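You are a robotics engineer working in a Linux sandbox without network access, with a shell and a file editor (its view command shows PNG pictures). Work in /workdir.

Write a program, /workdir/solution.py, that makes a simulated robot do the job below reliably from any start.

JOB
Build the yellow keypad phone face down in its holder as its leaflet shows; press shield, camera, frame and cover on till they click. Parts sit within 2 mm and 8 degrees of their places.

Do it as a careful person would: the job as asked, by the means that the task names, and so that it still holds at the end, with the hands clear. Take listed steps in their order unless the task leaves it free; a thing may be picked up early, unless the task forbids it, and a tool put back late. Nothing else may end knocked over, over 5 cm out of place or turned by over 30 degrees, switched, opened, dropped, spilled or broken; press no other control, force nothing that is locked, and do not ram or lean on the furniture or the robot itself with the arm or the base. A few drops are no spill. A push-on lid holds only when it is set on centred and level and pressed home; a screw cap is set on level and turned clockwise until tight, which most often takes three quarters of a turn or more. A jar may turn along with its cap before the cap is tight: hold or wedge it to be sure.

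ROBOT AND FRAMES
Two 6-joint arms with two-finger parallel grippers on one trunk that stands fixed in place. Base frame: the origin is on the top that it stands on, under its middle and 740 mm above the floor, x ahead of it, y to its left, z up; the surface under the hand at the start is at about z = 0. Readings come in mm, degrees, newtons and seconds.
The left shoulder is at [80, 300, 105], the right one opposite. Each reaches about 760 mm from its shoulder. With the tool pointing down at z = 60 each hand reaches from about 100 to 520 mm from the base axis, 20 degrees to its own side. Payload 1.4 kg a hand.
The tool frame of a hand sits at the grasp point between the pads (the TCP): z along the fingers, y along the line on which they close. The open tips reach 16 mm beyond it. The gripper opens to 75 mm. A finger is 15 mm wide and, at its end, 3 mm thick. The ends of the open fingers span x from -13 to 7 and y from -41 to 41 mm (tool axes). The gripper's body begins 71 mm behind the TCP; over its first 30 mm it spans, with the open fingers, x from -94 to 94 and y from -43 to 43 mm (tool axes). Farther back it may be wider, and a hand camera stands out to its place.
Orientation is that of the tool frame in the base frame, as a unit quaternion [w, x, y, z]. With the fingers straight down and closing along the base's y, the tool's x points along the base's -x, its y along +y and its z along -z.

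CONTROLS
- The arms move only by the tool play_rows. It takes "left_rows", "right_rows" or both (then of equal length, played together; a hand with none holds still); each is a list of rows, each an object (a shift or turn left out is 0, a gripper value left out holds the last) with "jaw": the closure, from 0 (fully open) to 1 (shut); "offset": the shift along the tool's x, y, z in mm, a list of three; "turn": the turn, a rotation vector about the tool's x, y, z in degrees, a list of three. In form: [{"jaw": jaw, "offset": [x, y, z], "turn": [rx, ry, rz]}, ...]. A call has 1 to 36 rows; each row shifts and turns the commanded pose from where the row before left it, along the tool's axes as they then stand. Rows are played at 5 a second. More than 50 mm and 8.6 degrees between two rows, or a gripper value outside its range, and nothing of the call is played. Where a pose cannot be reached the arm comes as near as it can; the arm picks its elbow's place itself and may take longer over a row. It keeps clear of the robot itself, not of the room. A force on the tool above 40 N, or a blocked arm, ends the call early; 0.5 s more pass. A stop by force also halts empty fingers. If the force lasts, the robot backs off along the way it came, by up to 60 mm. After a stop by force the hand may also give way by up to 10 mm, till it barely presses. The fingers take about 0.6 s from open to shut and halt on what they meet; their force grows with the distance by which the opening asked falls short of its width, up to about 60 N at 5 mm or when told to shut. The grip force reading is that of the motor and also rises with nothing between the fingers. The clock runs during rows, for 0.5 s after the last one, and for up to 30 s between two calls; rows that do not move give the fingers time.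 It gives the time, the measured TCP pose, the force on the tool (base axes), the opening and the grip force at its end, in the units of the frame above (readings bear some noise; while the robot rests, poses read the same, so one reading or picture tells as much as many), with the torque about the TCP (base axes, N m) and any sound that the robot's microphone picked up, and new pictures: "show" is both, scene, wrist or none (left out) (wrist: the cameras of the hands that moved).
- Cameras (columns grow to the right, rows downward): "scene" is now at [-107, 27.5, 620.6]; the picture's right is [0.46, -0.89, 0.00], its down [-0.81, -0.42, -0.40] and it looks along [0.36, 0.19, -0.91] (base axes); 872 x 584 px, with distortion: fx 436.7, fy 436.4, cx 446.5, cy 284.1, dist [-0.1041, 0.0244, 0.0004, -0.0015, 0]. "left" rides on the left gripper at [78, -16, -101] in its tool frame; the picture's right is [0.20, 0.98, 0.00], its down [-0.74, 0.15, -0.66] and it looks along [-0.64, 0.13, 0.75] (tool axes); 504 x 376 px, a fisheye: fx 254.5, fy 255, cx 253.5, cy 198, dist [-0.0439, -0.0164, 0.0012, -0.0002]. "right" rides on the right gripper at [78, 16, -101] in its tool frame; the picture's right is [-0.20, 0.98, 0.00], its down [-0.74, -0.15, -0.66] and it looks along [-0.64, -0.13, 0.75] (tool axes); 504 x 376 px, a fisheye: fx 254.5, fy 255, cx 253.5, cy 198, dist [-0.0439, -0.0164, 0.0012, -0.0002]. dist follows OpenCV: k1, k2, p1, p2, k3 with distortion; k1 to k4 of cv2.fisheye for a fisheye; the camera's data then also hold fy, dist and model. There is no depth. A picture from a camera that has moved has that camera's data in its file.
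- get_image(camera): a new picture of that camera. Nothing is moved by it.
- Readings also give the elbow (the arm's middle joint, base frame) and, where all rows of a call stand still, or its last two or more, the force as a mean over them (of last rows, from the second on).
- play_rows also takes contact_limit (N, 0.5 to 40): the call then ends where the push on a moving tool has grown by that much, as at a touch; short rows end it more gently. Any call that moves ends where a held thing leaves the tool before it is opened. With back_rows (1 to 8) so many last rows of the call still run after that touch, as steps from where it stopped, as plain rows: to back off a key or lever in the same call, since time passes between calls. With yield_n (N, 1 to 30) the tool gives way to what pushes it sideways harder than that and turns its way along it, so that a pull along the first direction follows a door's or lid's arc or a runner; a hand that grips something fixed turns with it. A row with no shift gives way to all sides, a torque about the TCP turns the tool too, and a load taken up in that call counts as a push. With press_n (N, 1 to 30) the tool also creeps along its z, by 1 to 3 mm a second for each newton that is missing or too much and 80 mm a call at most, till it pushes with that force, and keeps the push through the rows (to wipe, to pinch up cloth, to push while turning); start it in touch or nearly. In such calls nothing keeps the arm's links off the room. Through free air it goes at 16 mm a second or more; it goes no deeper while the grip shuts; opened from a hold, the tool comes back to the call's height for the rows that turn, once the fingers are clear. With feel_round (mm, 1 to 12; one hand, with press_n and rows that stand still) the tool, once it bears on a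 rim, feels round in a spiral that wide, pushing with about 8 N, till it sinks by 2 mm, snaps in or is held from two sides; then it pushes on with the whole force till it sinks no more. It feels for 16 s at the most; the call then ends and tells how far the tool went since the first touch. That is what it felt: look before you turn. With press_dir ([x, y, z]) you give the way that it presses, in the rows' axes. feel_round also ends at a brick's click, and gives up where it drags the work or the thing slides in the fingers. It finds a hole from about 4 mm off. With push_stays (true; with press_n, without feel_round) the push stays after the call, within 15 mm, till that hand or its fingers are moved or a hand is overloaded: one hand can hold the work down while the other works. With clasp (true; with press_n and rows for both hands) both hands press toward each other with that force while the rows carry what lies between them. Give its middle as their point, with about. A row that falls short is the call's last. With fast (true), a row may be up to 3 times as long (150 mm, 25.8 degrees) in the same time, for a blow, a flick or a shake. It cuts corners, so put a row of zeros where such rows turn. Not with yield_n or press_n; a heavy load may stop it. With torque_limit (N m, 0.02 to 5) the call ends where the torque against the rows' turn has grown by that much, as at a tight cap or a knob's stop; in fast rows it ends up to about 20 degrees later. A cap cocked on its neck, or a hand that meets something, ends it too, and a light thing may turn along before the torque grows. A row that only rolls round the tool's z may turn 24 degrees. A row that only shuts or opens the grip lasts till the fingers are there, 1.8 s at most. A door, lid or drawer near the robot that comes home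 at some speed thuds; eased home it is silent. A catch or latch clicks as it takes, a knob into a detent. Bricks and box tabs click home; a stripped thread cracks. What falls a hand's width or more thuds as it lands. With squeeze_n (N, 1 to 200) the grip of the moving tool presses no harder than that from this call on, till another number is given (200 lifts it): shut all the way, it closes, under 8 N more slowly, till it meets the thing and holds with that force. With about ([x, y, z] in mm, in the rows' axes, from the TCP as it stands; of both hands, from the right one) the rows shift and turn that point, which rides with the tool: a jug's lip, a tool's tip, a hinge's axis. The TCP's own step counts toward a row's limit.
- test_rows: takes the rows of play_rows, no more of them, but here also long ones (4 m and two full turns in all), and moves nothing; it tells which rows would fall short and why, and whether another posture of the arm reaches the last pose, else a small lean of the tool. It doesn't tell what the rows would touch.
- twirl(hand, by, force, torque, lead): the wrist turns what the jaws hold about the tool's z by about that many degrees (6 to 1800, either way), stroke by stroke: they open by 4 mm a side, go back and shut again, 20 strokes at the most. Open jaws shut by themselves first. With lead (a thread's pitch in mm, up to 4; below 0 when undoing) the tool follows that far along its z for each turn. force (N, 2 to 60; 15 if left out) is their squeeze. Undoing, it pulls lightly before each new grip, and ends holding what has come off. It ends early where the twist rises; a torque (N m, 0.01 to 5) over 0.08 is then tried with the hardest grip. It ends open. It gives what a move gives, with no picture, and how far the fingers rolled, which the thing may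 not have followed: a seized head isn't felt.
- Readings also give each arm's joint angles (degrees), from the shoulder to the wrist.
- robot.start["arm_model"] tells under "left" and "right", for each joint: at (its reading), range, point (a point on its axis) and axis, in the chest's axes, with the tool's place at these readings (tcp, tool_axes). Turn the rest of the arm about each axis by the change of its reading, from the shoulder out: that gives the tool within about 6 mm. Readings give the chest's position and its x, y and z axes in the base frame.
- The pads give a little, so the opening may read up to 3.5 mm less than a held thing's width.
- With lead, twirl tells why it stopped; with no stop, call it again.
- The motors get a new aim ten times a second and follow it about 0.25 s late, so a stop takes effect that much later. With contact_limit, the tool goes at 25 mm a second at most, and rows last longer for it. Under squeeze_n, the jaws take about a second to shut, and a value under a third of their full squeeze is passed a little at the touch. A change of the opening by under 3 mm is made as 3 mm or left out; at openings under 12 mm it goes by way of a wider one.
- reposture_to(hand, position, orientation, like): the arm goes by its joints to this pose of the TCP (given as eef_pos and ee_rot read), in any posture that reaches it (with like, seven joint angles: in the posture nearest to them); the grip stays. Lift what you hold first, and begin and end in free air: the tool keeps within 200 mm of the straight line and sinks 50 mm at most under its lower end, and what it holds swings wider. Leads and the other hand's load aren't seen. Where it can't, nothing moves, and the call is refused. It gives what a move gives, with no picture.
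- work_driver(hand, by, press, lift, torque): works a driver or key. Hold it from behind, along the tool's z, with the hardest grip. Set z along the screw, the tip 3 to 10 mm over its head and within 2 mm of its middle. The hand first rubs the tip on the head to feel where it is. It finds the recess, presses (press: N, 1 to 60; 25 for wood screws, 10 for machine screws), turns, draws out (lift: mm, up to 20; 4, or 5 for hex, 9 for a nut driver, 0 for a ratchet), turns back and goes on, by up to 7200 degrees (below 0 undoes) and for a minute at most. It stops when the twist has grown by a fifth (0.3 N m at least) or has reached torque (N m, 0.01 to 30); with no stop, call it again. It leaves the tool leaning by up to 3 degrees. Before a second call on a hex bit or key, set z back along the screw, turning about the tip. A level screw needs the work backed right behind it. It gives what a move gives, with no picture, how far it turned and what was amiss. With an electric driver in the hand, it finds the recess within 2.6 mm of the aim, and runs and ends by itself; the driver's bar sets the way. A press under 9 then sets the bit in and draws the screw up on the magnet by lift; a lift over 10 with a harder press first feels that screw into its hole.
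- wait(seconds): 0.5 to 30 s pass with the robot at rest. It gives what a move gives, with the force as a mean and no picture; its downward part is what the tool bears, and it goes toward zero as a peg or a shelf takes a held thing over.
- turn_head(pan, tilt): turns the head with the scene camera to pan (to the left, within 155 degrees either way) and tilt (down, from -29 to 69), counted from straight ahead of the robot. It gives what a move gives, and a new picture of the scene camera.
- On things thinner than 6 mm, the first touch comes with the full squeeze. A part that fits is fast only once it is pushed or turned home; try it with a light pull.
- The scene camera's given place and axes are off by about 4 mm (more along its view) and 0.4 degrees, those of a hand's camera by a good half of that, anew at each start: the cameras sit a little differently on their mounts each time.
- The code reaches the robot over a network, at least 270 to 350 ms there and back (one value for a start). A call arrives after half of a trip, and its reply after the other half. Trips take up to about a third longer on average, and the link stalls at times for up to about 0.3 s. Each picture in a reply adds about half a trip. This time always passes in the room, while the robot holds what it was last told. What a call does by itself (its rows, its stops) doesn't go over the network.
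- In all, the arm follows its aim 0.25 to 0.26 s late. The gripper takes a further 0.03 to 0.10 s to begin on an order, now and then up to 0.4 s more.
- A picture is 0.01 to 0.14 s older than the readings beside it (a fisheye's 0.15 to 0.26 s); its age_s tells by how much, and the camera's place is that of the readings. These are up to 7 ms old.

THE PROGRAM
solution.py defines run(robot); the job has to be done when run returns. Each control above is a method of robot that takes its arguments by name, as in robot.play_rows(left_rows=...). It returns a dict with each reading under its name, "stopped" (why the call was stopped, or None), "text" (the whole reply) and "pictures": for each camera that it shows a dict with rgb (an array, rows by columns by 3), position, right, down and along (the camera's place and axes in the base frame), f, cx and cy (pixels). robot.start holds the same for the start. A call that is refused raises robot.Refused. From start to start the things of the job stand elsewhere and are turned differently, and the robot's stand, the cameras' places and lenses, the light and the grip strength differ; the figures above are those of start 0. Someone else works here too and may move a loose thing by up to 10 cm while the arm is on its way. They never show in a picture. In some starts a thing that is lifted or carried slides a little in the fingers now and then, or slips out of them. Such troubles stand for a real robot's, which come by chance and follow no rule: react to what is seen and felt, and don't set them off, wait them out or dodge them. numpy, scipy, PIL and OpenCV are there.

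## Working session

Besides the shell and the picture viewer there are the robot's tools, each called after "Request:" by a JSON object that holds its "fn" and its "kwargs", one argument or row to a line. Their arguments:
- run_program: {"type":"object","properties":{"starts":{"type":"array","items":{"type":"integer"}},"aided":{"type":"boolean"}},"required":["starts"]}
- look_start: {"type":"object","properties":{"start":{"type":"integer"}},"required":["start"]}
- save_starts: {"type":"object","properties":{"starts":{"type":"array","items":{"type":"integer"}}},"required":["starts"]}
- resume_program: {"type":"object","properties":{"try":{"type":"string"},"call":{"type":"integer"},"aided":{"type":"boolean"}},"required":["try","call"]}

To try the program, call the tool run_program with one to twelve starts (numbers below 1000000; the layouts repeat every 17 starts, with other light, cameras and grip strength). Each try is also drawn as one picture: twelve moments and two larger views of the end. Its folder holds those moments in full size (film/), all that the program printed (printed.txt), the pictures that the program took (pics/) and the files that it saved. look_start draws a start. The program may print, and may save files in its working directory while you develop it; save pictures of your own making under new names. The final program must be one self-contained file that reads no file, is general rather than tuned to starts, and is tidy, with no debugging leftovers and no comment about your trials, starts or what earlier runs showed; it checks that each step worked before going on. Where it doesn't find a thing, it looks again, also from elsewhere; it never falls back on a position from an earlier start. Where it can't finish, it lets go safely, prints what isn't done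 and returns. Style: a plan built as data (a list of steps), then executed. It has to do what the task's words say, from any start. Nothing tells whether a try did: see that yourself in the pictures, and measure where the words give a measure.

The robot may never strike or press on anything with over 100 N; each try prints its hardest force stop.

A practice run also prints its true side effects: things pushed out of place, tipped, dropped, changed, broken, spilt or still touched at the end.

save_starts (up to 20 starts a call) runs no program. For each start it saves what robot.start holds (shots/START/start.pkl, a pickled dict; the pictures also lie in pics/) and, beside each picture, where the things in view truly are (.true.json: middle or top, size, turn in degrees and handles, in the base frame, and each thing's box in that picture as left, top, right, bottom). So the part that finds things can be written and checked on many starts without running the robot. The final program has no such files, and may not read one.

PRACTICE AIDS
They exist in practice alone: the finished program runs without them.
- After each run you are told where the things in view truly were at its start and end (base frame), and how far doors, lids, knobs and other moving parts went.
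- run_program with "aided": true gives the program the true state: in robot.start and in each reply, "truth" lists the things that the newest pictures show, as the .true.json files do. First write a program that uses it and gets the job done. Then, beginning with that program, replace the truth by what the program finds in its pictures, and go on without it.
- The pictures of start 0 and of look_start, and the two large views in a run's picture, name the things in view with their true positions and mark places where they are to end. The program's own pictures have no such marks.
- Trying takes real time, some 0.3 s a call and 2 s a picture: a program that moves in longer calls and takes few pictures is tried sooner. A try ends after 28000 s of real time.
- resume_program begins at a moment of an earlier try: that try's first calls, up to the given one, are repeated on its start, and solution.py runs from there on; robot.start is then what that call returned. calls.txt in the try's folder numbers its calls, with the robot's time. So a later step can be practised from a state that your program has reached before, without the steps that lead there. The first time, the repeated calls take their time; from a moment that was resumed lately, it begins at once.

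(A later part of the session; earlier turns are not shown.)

View /workdir/tmp/a.png

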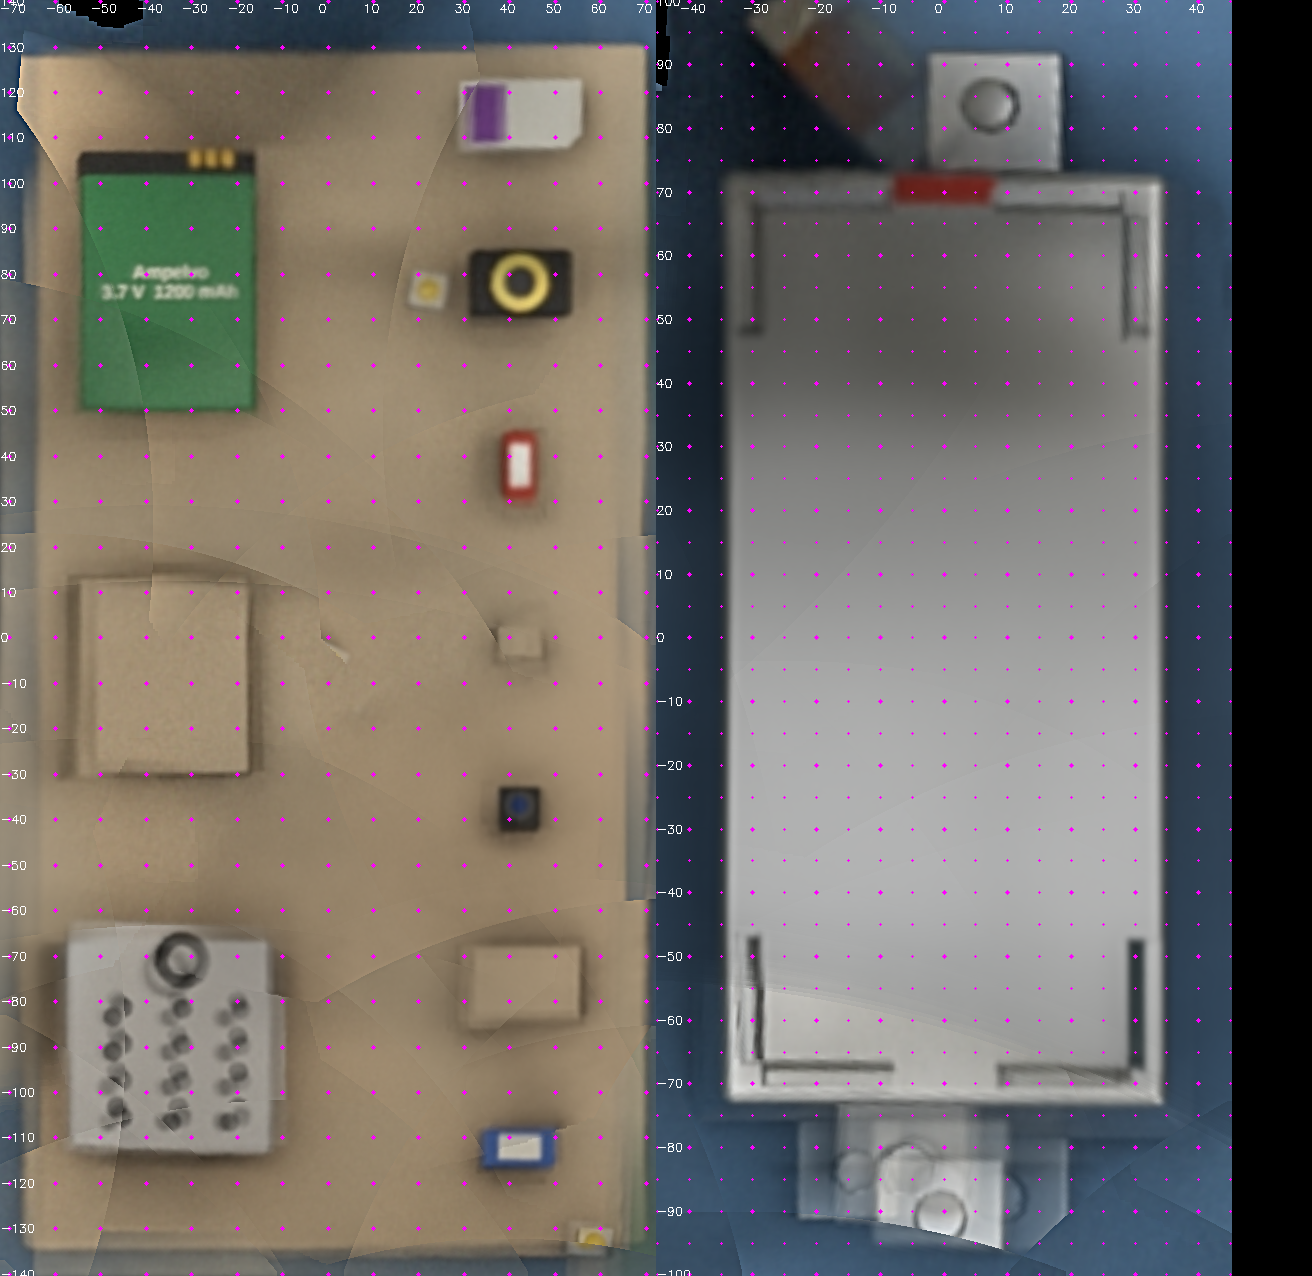

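```bash
cd /workdir; ls; ls dev dev/src; wc -l dev/*.py dev/src/*.py
```

```text
dev
pics
runs
shots
solution.py
start0
tmp
dev:
an1.py
base.py
cam.py
data.py
items1.pkl
items2.pkl
kin.py
m0.py
m1.py
m2.py
m3.py
mont.py
mos.py
src
v.py

dev/src:
a_geom.py
b_shape.py
c_vision.py
   12 dev/an1.py
   40 dev/base.py
   48 dev/cam.py
   17 dev/data.py
   32 dev/kin.py
   25 dev/m0.py
   24 dev/m1.py
   24 dev/m2.py
   36 dev/m3.py
   17 dev/mont.py
   25 dev/mos.py
   31 dev/v.py
   71 dev/src/a_geom.py
   60 dev/src/b_shape.py
  202 dev/src/c_vision.py
  664 total
```

```bash
cd /workdir/dev; cat src/a_geom.py src/b_shape.py src/c_vision.py
```

```text
# ---------------------------------------------------------------- geometry


def turn(axis, degrees):
    """Rotation matrix about a named axis or a unit vector."""
    vector = np.eye(3)["xyz".index(axis)] if isinstance(axis, str) else np.asarray(axis, float)
    return cv2.Rodrigues(vector * np.radians(degrees))[0]


def rotvec(rotation):
    """Rotation vector in degrees."""
    return Rotation.from_matrix(rotation).as_rotvec(degrees=True)


def pose(position=(0, 0, 0), rotation=None):
    matrix = np.eye(4)
    matrix[:3, 3] = position
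    if rotation is not None:
        matrix[:3, :3] = rotation
    return matrix


def flat(x, y, z, yaw=0.0):
    """A level pose."""
    return pose((x, y, z), turn("z", yaw))


def inv(matrix):
    return pose(-matrix[:3, :3].T @ matrix[:3, 3], matrix[:3, :3].T)


def carry(matrix, points):
    return np.asarray(points, float) @ matrix[:3, :3].T + matrix[:3, 3]


def nudge(step):
    """The pose of a small step: shift in mm, then rotation vector in degrees."""
    return pose(step[:3], turn(step[3:], 1.0))


def step_of(matrix):
    return np.r_[matrix[:3, 3], rotvec(matrix[:3, :3])]


def yaw_of(matrix):
    return np.degrees(np.arctan2(matrix[1, 0] - matrix[0, 1], matrix[0, 0] + matrix[1, 1]))


def tilt_of(matrix):
    return np.degrees(np.arccos(np.clip(abs(matrix[2, 2]), 0, 1)))


def wrap(degrees, period=360.0):
    return (degrees + period / 2) % period - period / 2


def upright(axes):
    """The rotation nearest to three rounded axes."""
    left, _, right = np.linalg.svd(np.array(axes, float).T)
    return left @ right


def skew(v):
    return np.array([[0, -v[2], v[1]], [v[2], 0, -v[0]], [-v[1], v[0], 0]])


def adjoint(matrix):
    """Turns a small step of a pose's frame into the same step of its parent frame."""
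    rotation = matrix[:3, :3]
    lever = skew(matrix[:3, 3]) @ rotation * np.pi / 180
    return np.block([[rotation, lever], [np.zeros((3, 3)), rotation]])
# ---------------------------------------------------------------- shapes


def box(x, y, width, length, low, high, colour, radius=0.0):
    """An upright prism over a rectangle, with rounded corners if a radius is given."""
    outline = []
    for quarter, (sx, sy) in enumerate([(1, 1), (-1, 1), (-1, -1), (1, -1)]):
        for angle in np.radians(90 * quarter + np.linspace(0, 90, 5 if radius else 1)):
            outline.append((x + sx * (width / 2 - radius) + radius * np.cos(angle),
                            y + sy * (length / 2 - radius) + radius * np.sin(angle)))
    return [(np.array(outline), low, high, colour)]


def disc(x, y, diameter, low, high, colour):
    angles = np.linspace(0, 2 * np.pi, 14, endpoint=False)
    return [(np.c_[x + diameter / 2 * np.cos(angles), y + diameter / 2 * np.sin(angles)], low, high, colour)]


def ring(outer, inner):
    """The wall between two outlines that have the same number of corners."""
    (out, low, high, colour), (hole, *_) = outer[0], inner[0]
    return [(np.r_[out, out[:1], hole[:1], hole[::-1]], low, high, colour)]


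def guides(x, y, width, length, leg_x, leg_y, thick, low, high, colour):
    """Four corner brackets round a seat."""
    prisms = []
    for sx in (-1, 1):
        for sy in (-1, 1):
            prisms += box(x + sx * (width - leg_x) / 2, y + sy * (length + thick) / 2, leg_x, thick, low, high, colour)
            prisms += box(x + sx * (width + thick) / 2, y + sy * (length - leg_y) / 2, thick, leg_y, low, high, colour)
    return prisms


def moved(prisms, x, y, z, yaw=0.0):
    spin = turn("z", yaw)[:2, :2]
    return [(outline @ spin.T + (x, y), low + z, high + z, colour) for outline, low, high, colour in prisms]


class Shape:
    """Prisms broken into coloured faces, in the order in which a view from above paints them."""

    def __init__(self, prisms, level):
        self.prisms, self.level = prisms, level
        floors = sorted({high for outline, _, high, _ in prisms if np.ptp(outline, axis=0).min() > 20})
        faces = []
        for order, (outline, low, high, colour) in enumerate(prisms):
            top, side = colour if np.ndim(colour) == 2 else (colour, np.multiply(colour, SIDE_SHADE))
            faces.append(((high, 1, order), np.c_[outline, np.full(len(outline), high)], top, (0, 0, 1)))
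            cuts = [low] + [z for z in floors if low < z < high] + [high] if high > low else []
            for z0, z1 in zip(cuts, cuts[1:]):
                for a, b in zip(outline, np.roll(outline, -1, axis=0)):
                    corners = np.array([(*a, z0), (*b, z0), (*b, z1), (*a, z1)])
                    faces.append(((z1, 0, order), corners, side, (b[1] - a[1], a[0] - b[0], 0)))
        faces.sort(key=lambda face: face[0])
        self.points = np.concatenate([face[1] for face in faces])
        self.ends = np.cumsum([0] + [len(face[1]) for face in faces])
        self.colours = [tuple(float(c) for c in face[2]) + (255.0,) for face in faces]
        self.normals = np.array([face[3] for face in faces], float)
        self.low, self.high = self.points.min(0), self.points.max(0)
# ---------------------------------------------------------------- pictures

OPPONENT = np.array([[0.22, 0.22, 0.22], [0.7, -0.7, 0.0], [0.35, 0.35, -0.7]], np.float32)
FINE = 3


class Picture:
    """One picture with its lens; `hidden` marks the pixels that show nothing of the table."""

    def __init__(self, data):
        self.rgb = np.asarray(data["rgb"], np.float32)
        self.read = pose(data["position"], upright([data["right"], data["down"], data["along"]]))
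        self.focal = np.array([data["f"], data.get("fy", data["f"])])
        self.centre = np.array([data["cx"], data["cy"]])
        self.dist = np.array(data["dist"], float)
        self.fisheye = data["model"] == "fisheye"
        self.hidden = np.zeros(self.rgb.shape[:2], np.uint8)
        if self.fisheye:
            rows, columns = np.indices(self.hidden.shape)
            self.hidden[np.hypot(columns - self.centre[0], rows - self.centre[1]) > 0.93 * self.focal[0]] = 1

    def project(self, points):
        """Pixels of points given in the camera's frame."""
        k = self.dist
        if self.fisheye:
            radius = np.hypot(points[..., 0], points[..., 1]) + 1e-9
            angle = np.minimum(np.arctan2(radius, points[..., 2]), 1.4)
            a2 = angle * angle
            bent = angle * (1 + a2 * (k[0] + a2 * (k[1] + a2 * (k[2] + a2 * k[3]))))
            return points[..., :2] * (bent / radius)[..., None] * self.focal + self.centre
        depth = np.maximum(points[..., 2], 1.0)
        x, y = np.clip(points[..., 0] / depth, -1.6, 1.6), np.clip(points[..., 1] / depth, -1.6, 1.6)
        r2 = x * x + y * y
        bent = 1 + r2 * (k[0] + r2 * (k[1] + r2 * k[4]))
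        return np.stack([x * bent + 2 * k[2] * x * y + k[3] * (r2 + 2 * x * x),
                         y * bent + k[2] * (r2 + 2 * y * y) + 2 * k[3] * x * y], -1) * self.focal + self.centre

    def outline(self, points):
        """The pixels covered by the convex hull of points given in the camera's frame."""
        hull = cv2.convexHull((points[:, :2] / np.maximum(points[:, 2:], 1.0)).astype(np.float32))[:, 0]
        edge = np.concatenate([np.linspace(a, b, 8, endpoint=False) for a, b in zip(hull, np.roll(hull, -1, 0))])
        pixels = self.project(np.c_[edge, np.ones(len(edge))])
        return cv2.fillPoly(np.zeros_like(self.hidden), [np.round(pixels * 16).astype(np.int32)], 1, shift=4)


class Sheet:
    """A rectangle of a level plane in some thing's frame, on which picture and model are compared."""

    def __init__(self, low, high, level, cell):
        self.cell, self.level = cell, level
        self.size = (np.ceil((np.subtract(high[:2], low[:2])) / cell / 4) * 4).astype(int)
        self.origin = (np.add(high[:2], low[:2]) - (self.size - 1) * cell) / 2

    def points(self, stride, rim=0):
        """The middles of blocks of cells."""
        x, y = ((np.arange(-rim, n // stride + rim) * stride + (stride - 1) / 2) * self.cell + o
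                for n, o in zip(self.size, self.origin))
        return np.stack(np.broadcast_arrays(x[None, :], y[:, None], self.level), -1)

    def sample(self, picture, thing, hidden=None):
        """The picture laid on the sheet and where it is valid; `thing` is in the camera's frame."""
        pixels = picture.project(carry(thing, self.points(4, rim=1))).astype(np.float32)
        pixels = np.ascontiguousarray(cv2.resize(pixels, None, fx=4, fy=4)[4:-4, 4:-4])
        hidden = picture.hidden if hidden is None else picture.hidden | hidden
        image = cv2.remap(picture.rgb, pixels, None, cv2.INTER_LINEAR, borderMode=cv2.BORDER_REPLICATE)
        valid = cv2.remap(1 - hidden, pixels, None, cv2.INTER_NEAREST)
        return image, valid.astype(np.float32)

    def paint(self, shape, eye, place=None):
        """The shape as seen from the eye: its colours and how much of each cell it covers."""
        place = np.eye(4) if place is None else place
        points = carry(place, shape.points)
        spots = eye[:2] + (points[:, :2] - eye[:2]) * ((eye[2] - self.level) / (eye[2] - points[:, 2:]))
        spots = np.round((((spots - self.origin) / self.cell + 0.5) * FINE - 0.5) * 16).astype(np.int32)
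        facing = np.einsum("ij,ij->i", shape.normals, carry(inv(place), eye) - shape.points[shape.ends[:-1]]) > 0
        canvas = np.zeros((self.size[1] * FINE, self.size[0] * FINE, 4), np.uint8)
        for face in np.flatnonzero(facing):
            cv2.fillPoly(canvas, [spots[shape.ends[face]:shape.ends[face + 1]]], shape.colours[face], shift=4)
        canvas = cv2.resize(canvas, tuple(self.size), interpolation=cv2.INTER_AREA).astype(np.float32)
        return canvas[..., :3], canvas[..., 3] / 255


def blur(image, sigma):
    return cv2.GaussianBlur(image, (0, 0), sigma, borderType=cv2.BORDER_REPLICATE)


def spread(image, weight, sigma):
    """Local weighted mean of an image."""
    return blur(image * weight[..., None], sigma) / (blur(weight, sigma) + 1e-4)[..., None]


def contrast(image, valid, floor=2.5):
    """Edges of brightness and colour, each scaled to the contrast around it."""
    colours = image @ OPPONENT.T
    band = spread(colours, valid, 0.8) - spread(colours, valid, 3.0)
    energy = blur((band * band).sum(-1) * valid, 3.5) / (blur(valid, 3.5) + 1e-4)
    return band * (valid / np.sqrt(energy + floor * floor))[..., None]


def grow(mask, cells):
    kernel = cv2.getStructuringElement(cv2.MORPH_ELLIPSE, (2 * cells + 1, 2 * cells + 1))
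    return cv2.dilate(mask.astype(np.uint8), kernel).astype(bool)


def dress(colours, cover, image, valid, soft):
    """The painted model in the picture's light, before the picture's own background."""
    inside = (cover > 0.99) * valid
    gain = ((image * inside[..., None]).sum((0, 1)) + 200) / ((colours * inside[..., None]).sum((0, 1)) + 200)
    gain = np.clip(gain, gain.mean() / 1.15, gain.mean() * 1.15)
    outside = ~grow(cover > 0.01, 3) * valid
    mean = (image * outside[..., None]).sum((0, 1)) / (outside.sum() + 1e-3)
    ground = spread(image - mean, outside, 4.0) + mean
    return blur(np.minimum(colours * gain, 255) + ground * (1 - cover[..., None]), soft).astype(np.float32)


def fit(picture, shape, guess, doubt, cell, rounds=6, hidden=None, start=None, window=None):
    """Aligns a shape with the picture.

    `guess` is its pose in the camera's frame and `doubt` the covariance of that guess in its own frame.
    Returns the pose, the information that the picture gave on it, the match and the share in view.
    """
    low, high = (shape.low, shape.high) if window is None else window
    margin = 10 * cell + 0.8 * max(shape.high[2] - shape.level, min(shape.level - shape.low[2], 8))
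    sheet = Sheet(np.subtract(low, margin), np.add(high, margin), shape.level, cell)
    blocks = sheet.points(4).reshape(-1, 3)
    thing, firm = guess if start is None else start, np.linalg.inv(doubt)
    for index in range(rounds):
        eye = inv(thing)[:3, 3]
        image, valid = sheet.sample(picture, thing, hidden)
        if index % 3 == 0:
            colours, cover = sheet.paint(shape, eye)
            near = grow(cover > 0.01, 3)
            pixel = np.linalg.norm(eye - (0, 0, shape.level)) / picture.focal[0]
            model = dress(colours, cover, image, valid, max(0.5, 0.9 * pixel / cell))
        seen, drawn = contrast(image, valid), contrast(model, valid)
        use = near * ~grow(valid < 0.5, 1)
        agree = blur((seen * drawn).sum(-1), 3.0) / np.sqrt(
            blur((seen * seen).sum(-1), 3.0) * blur((drawn * drawn).sum(-1), 3.0) + 1e-2)
        weight = use * (0.03 + np.clip(agree, 0, 1) ** 2)
        gy, gx = np.gradient(drawn, axis=(0, 1))
        error = drawn - seen
        sums = np.stack([(a * b).sum(-1) * weight for a, b in
                         ((gx, gx), (gx, gy), (gy, gy), (gx, error), (gy, error))], -1).astype(np.float32)
        sums = sums.reshape(sheet.size[1] // 4, 4, sheet.size[0] // 4, 4, 5).sum((1, 3)).reshape(-1, 5)
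        keep = sums[:, 0] + sums[:, 2] > 1e-4
        sums, spots = sums[keep], blocks[keep]
        motion = np.zeros((len(spots), 3, 6))
        motion[:, :, :3] = np.eye(3)
        motion[:, :, 3:] = np.cross(np.eye(3)[None], spots[:, None]).transpose(0, 2, 1) * np.pi / 180
        slant = (spots - eye)[:, :2] / (spots - eye)[:, 2:]
        flow = (motion[:, :2] - slant[..., None] * motion[:, 2:]) / cell
        information = np.einsum("nia,nij,njb->ab", flow, sums[:, [[0, 1], [1, 2]]], flow, optimize=True) * TRUST
        pull = np.einsum("nia,ni->a", flow, sums[:, 3:]) * TRUST
        step = np.linalg.solve(information + firm, 1.3 * pull - firm @ step_of(inv(guess) @ thing))
        thing = thing @ nudge(step)
        if index >= 3 and np.abs(flow @ step).max(initial=0) < 0.08:
            break
    power = (drawn * drawn).sum(-1) * use
    match = float((agree * power).sum() / (power.sum() + 1e-3))
    return thing, information, match, float((valid * cover).sum() / (cover.sum() + 1e-3))


def search(picture, shape, guess, reach, yaws, cell, hidden=None, count=1, ground=None, scales=(0.0,)):
    """Slides and turns a shape in its own plane round a guess; the best (match, pose) pairs, best first."""
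    radius = np.hypot(*np.maximum(-shape.low, shape.high)[:2]) + 6 * cell
    found = []
    for lift in scales:
        base = guess @ pose((0, 0, lift))
        field = Sheet(np.full(2, -reach - radius), np.full(2, reach + radius), shape.level, cell)
        image, valid = field.sample(picture, base, hidden)
        seen = contrast(image, valid)
        energy = (seen * seen).sum(-1) + 0.35
        eye = inv(base)[:3, 3]
        pixel = np.linalg.norm(eye) / picture.focal[0]
        backdrop = ground if ground is not None else np.median(image[valid > 0], 0) if valid.any() else np.zeros(3)
        for yaw in yaws:
            corners = carry(flat(0, 0, 0, yaw), shape.points)
            extent = np.minimum(np.abs(corners).max(0) + 5 * cell, radius)
            patch = Sheet(-extent, extent, shape.level, cell)
            colours, cover = patch.paint(shape, eye, flat(0, 0, 0, yaw))
            model = blur((colours + np.multiply(backdrop, 1 - cover[..., None])).astype(np.float32),
                         max(0.4, 0.8 * pixel / cell))
            near = grow(cover > 0.01, 2).astype(np.float32)
            drawn = contrast(model, np.ones_like(near)) * near[..., None]
            power = (drawn * drawn).sum(-1)
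            scores = cv2.matchTemplate(seen, drawn, cv2.TM_CCORR) / np.sqrt(
                power.sum() * np.maximum(cv2.matchTemplate(energy, power, cv2.TM_CCORR), 1e-3) / power.sum()
                * (power * power).sum() / power.sum()) / np.sqrt(power.sum() ** 2 / (power * power).sum())
            offset = field.origin - patch.origin
            rows, columns = np.indices(scores.shape)
            x, y = offset[0] + columns * cell, offset[1] + rows * cell
            scores[np.maximum(np.abs(x), np.abs(y)) > reach] = -1
            for _ in range(count):
                best = np.unravel_index(scores.argmax(), scores.shape)
                found.append((float(scores[best]), base @ flat(x[best], y[best], 0, yaw)))
                scores[np.hypot(x - x[best], y - y[best]) < radius / 2] = -1
    found.sort(key=lambda pair: -pair[0])
    distinct = []
    for score, thing in found:
        if all(np.linalg.norm(thing[:3, 3] - other[:3, 3]) > radius / 2 for _, other in distinct):
            distinct.append((score, thing))
    return distinct[:count]
```

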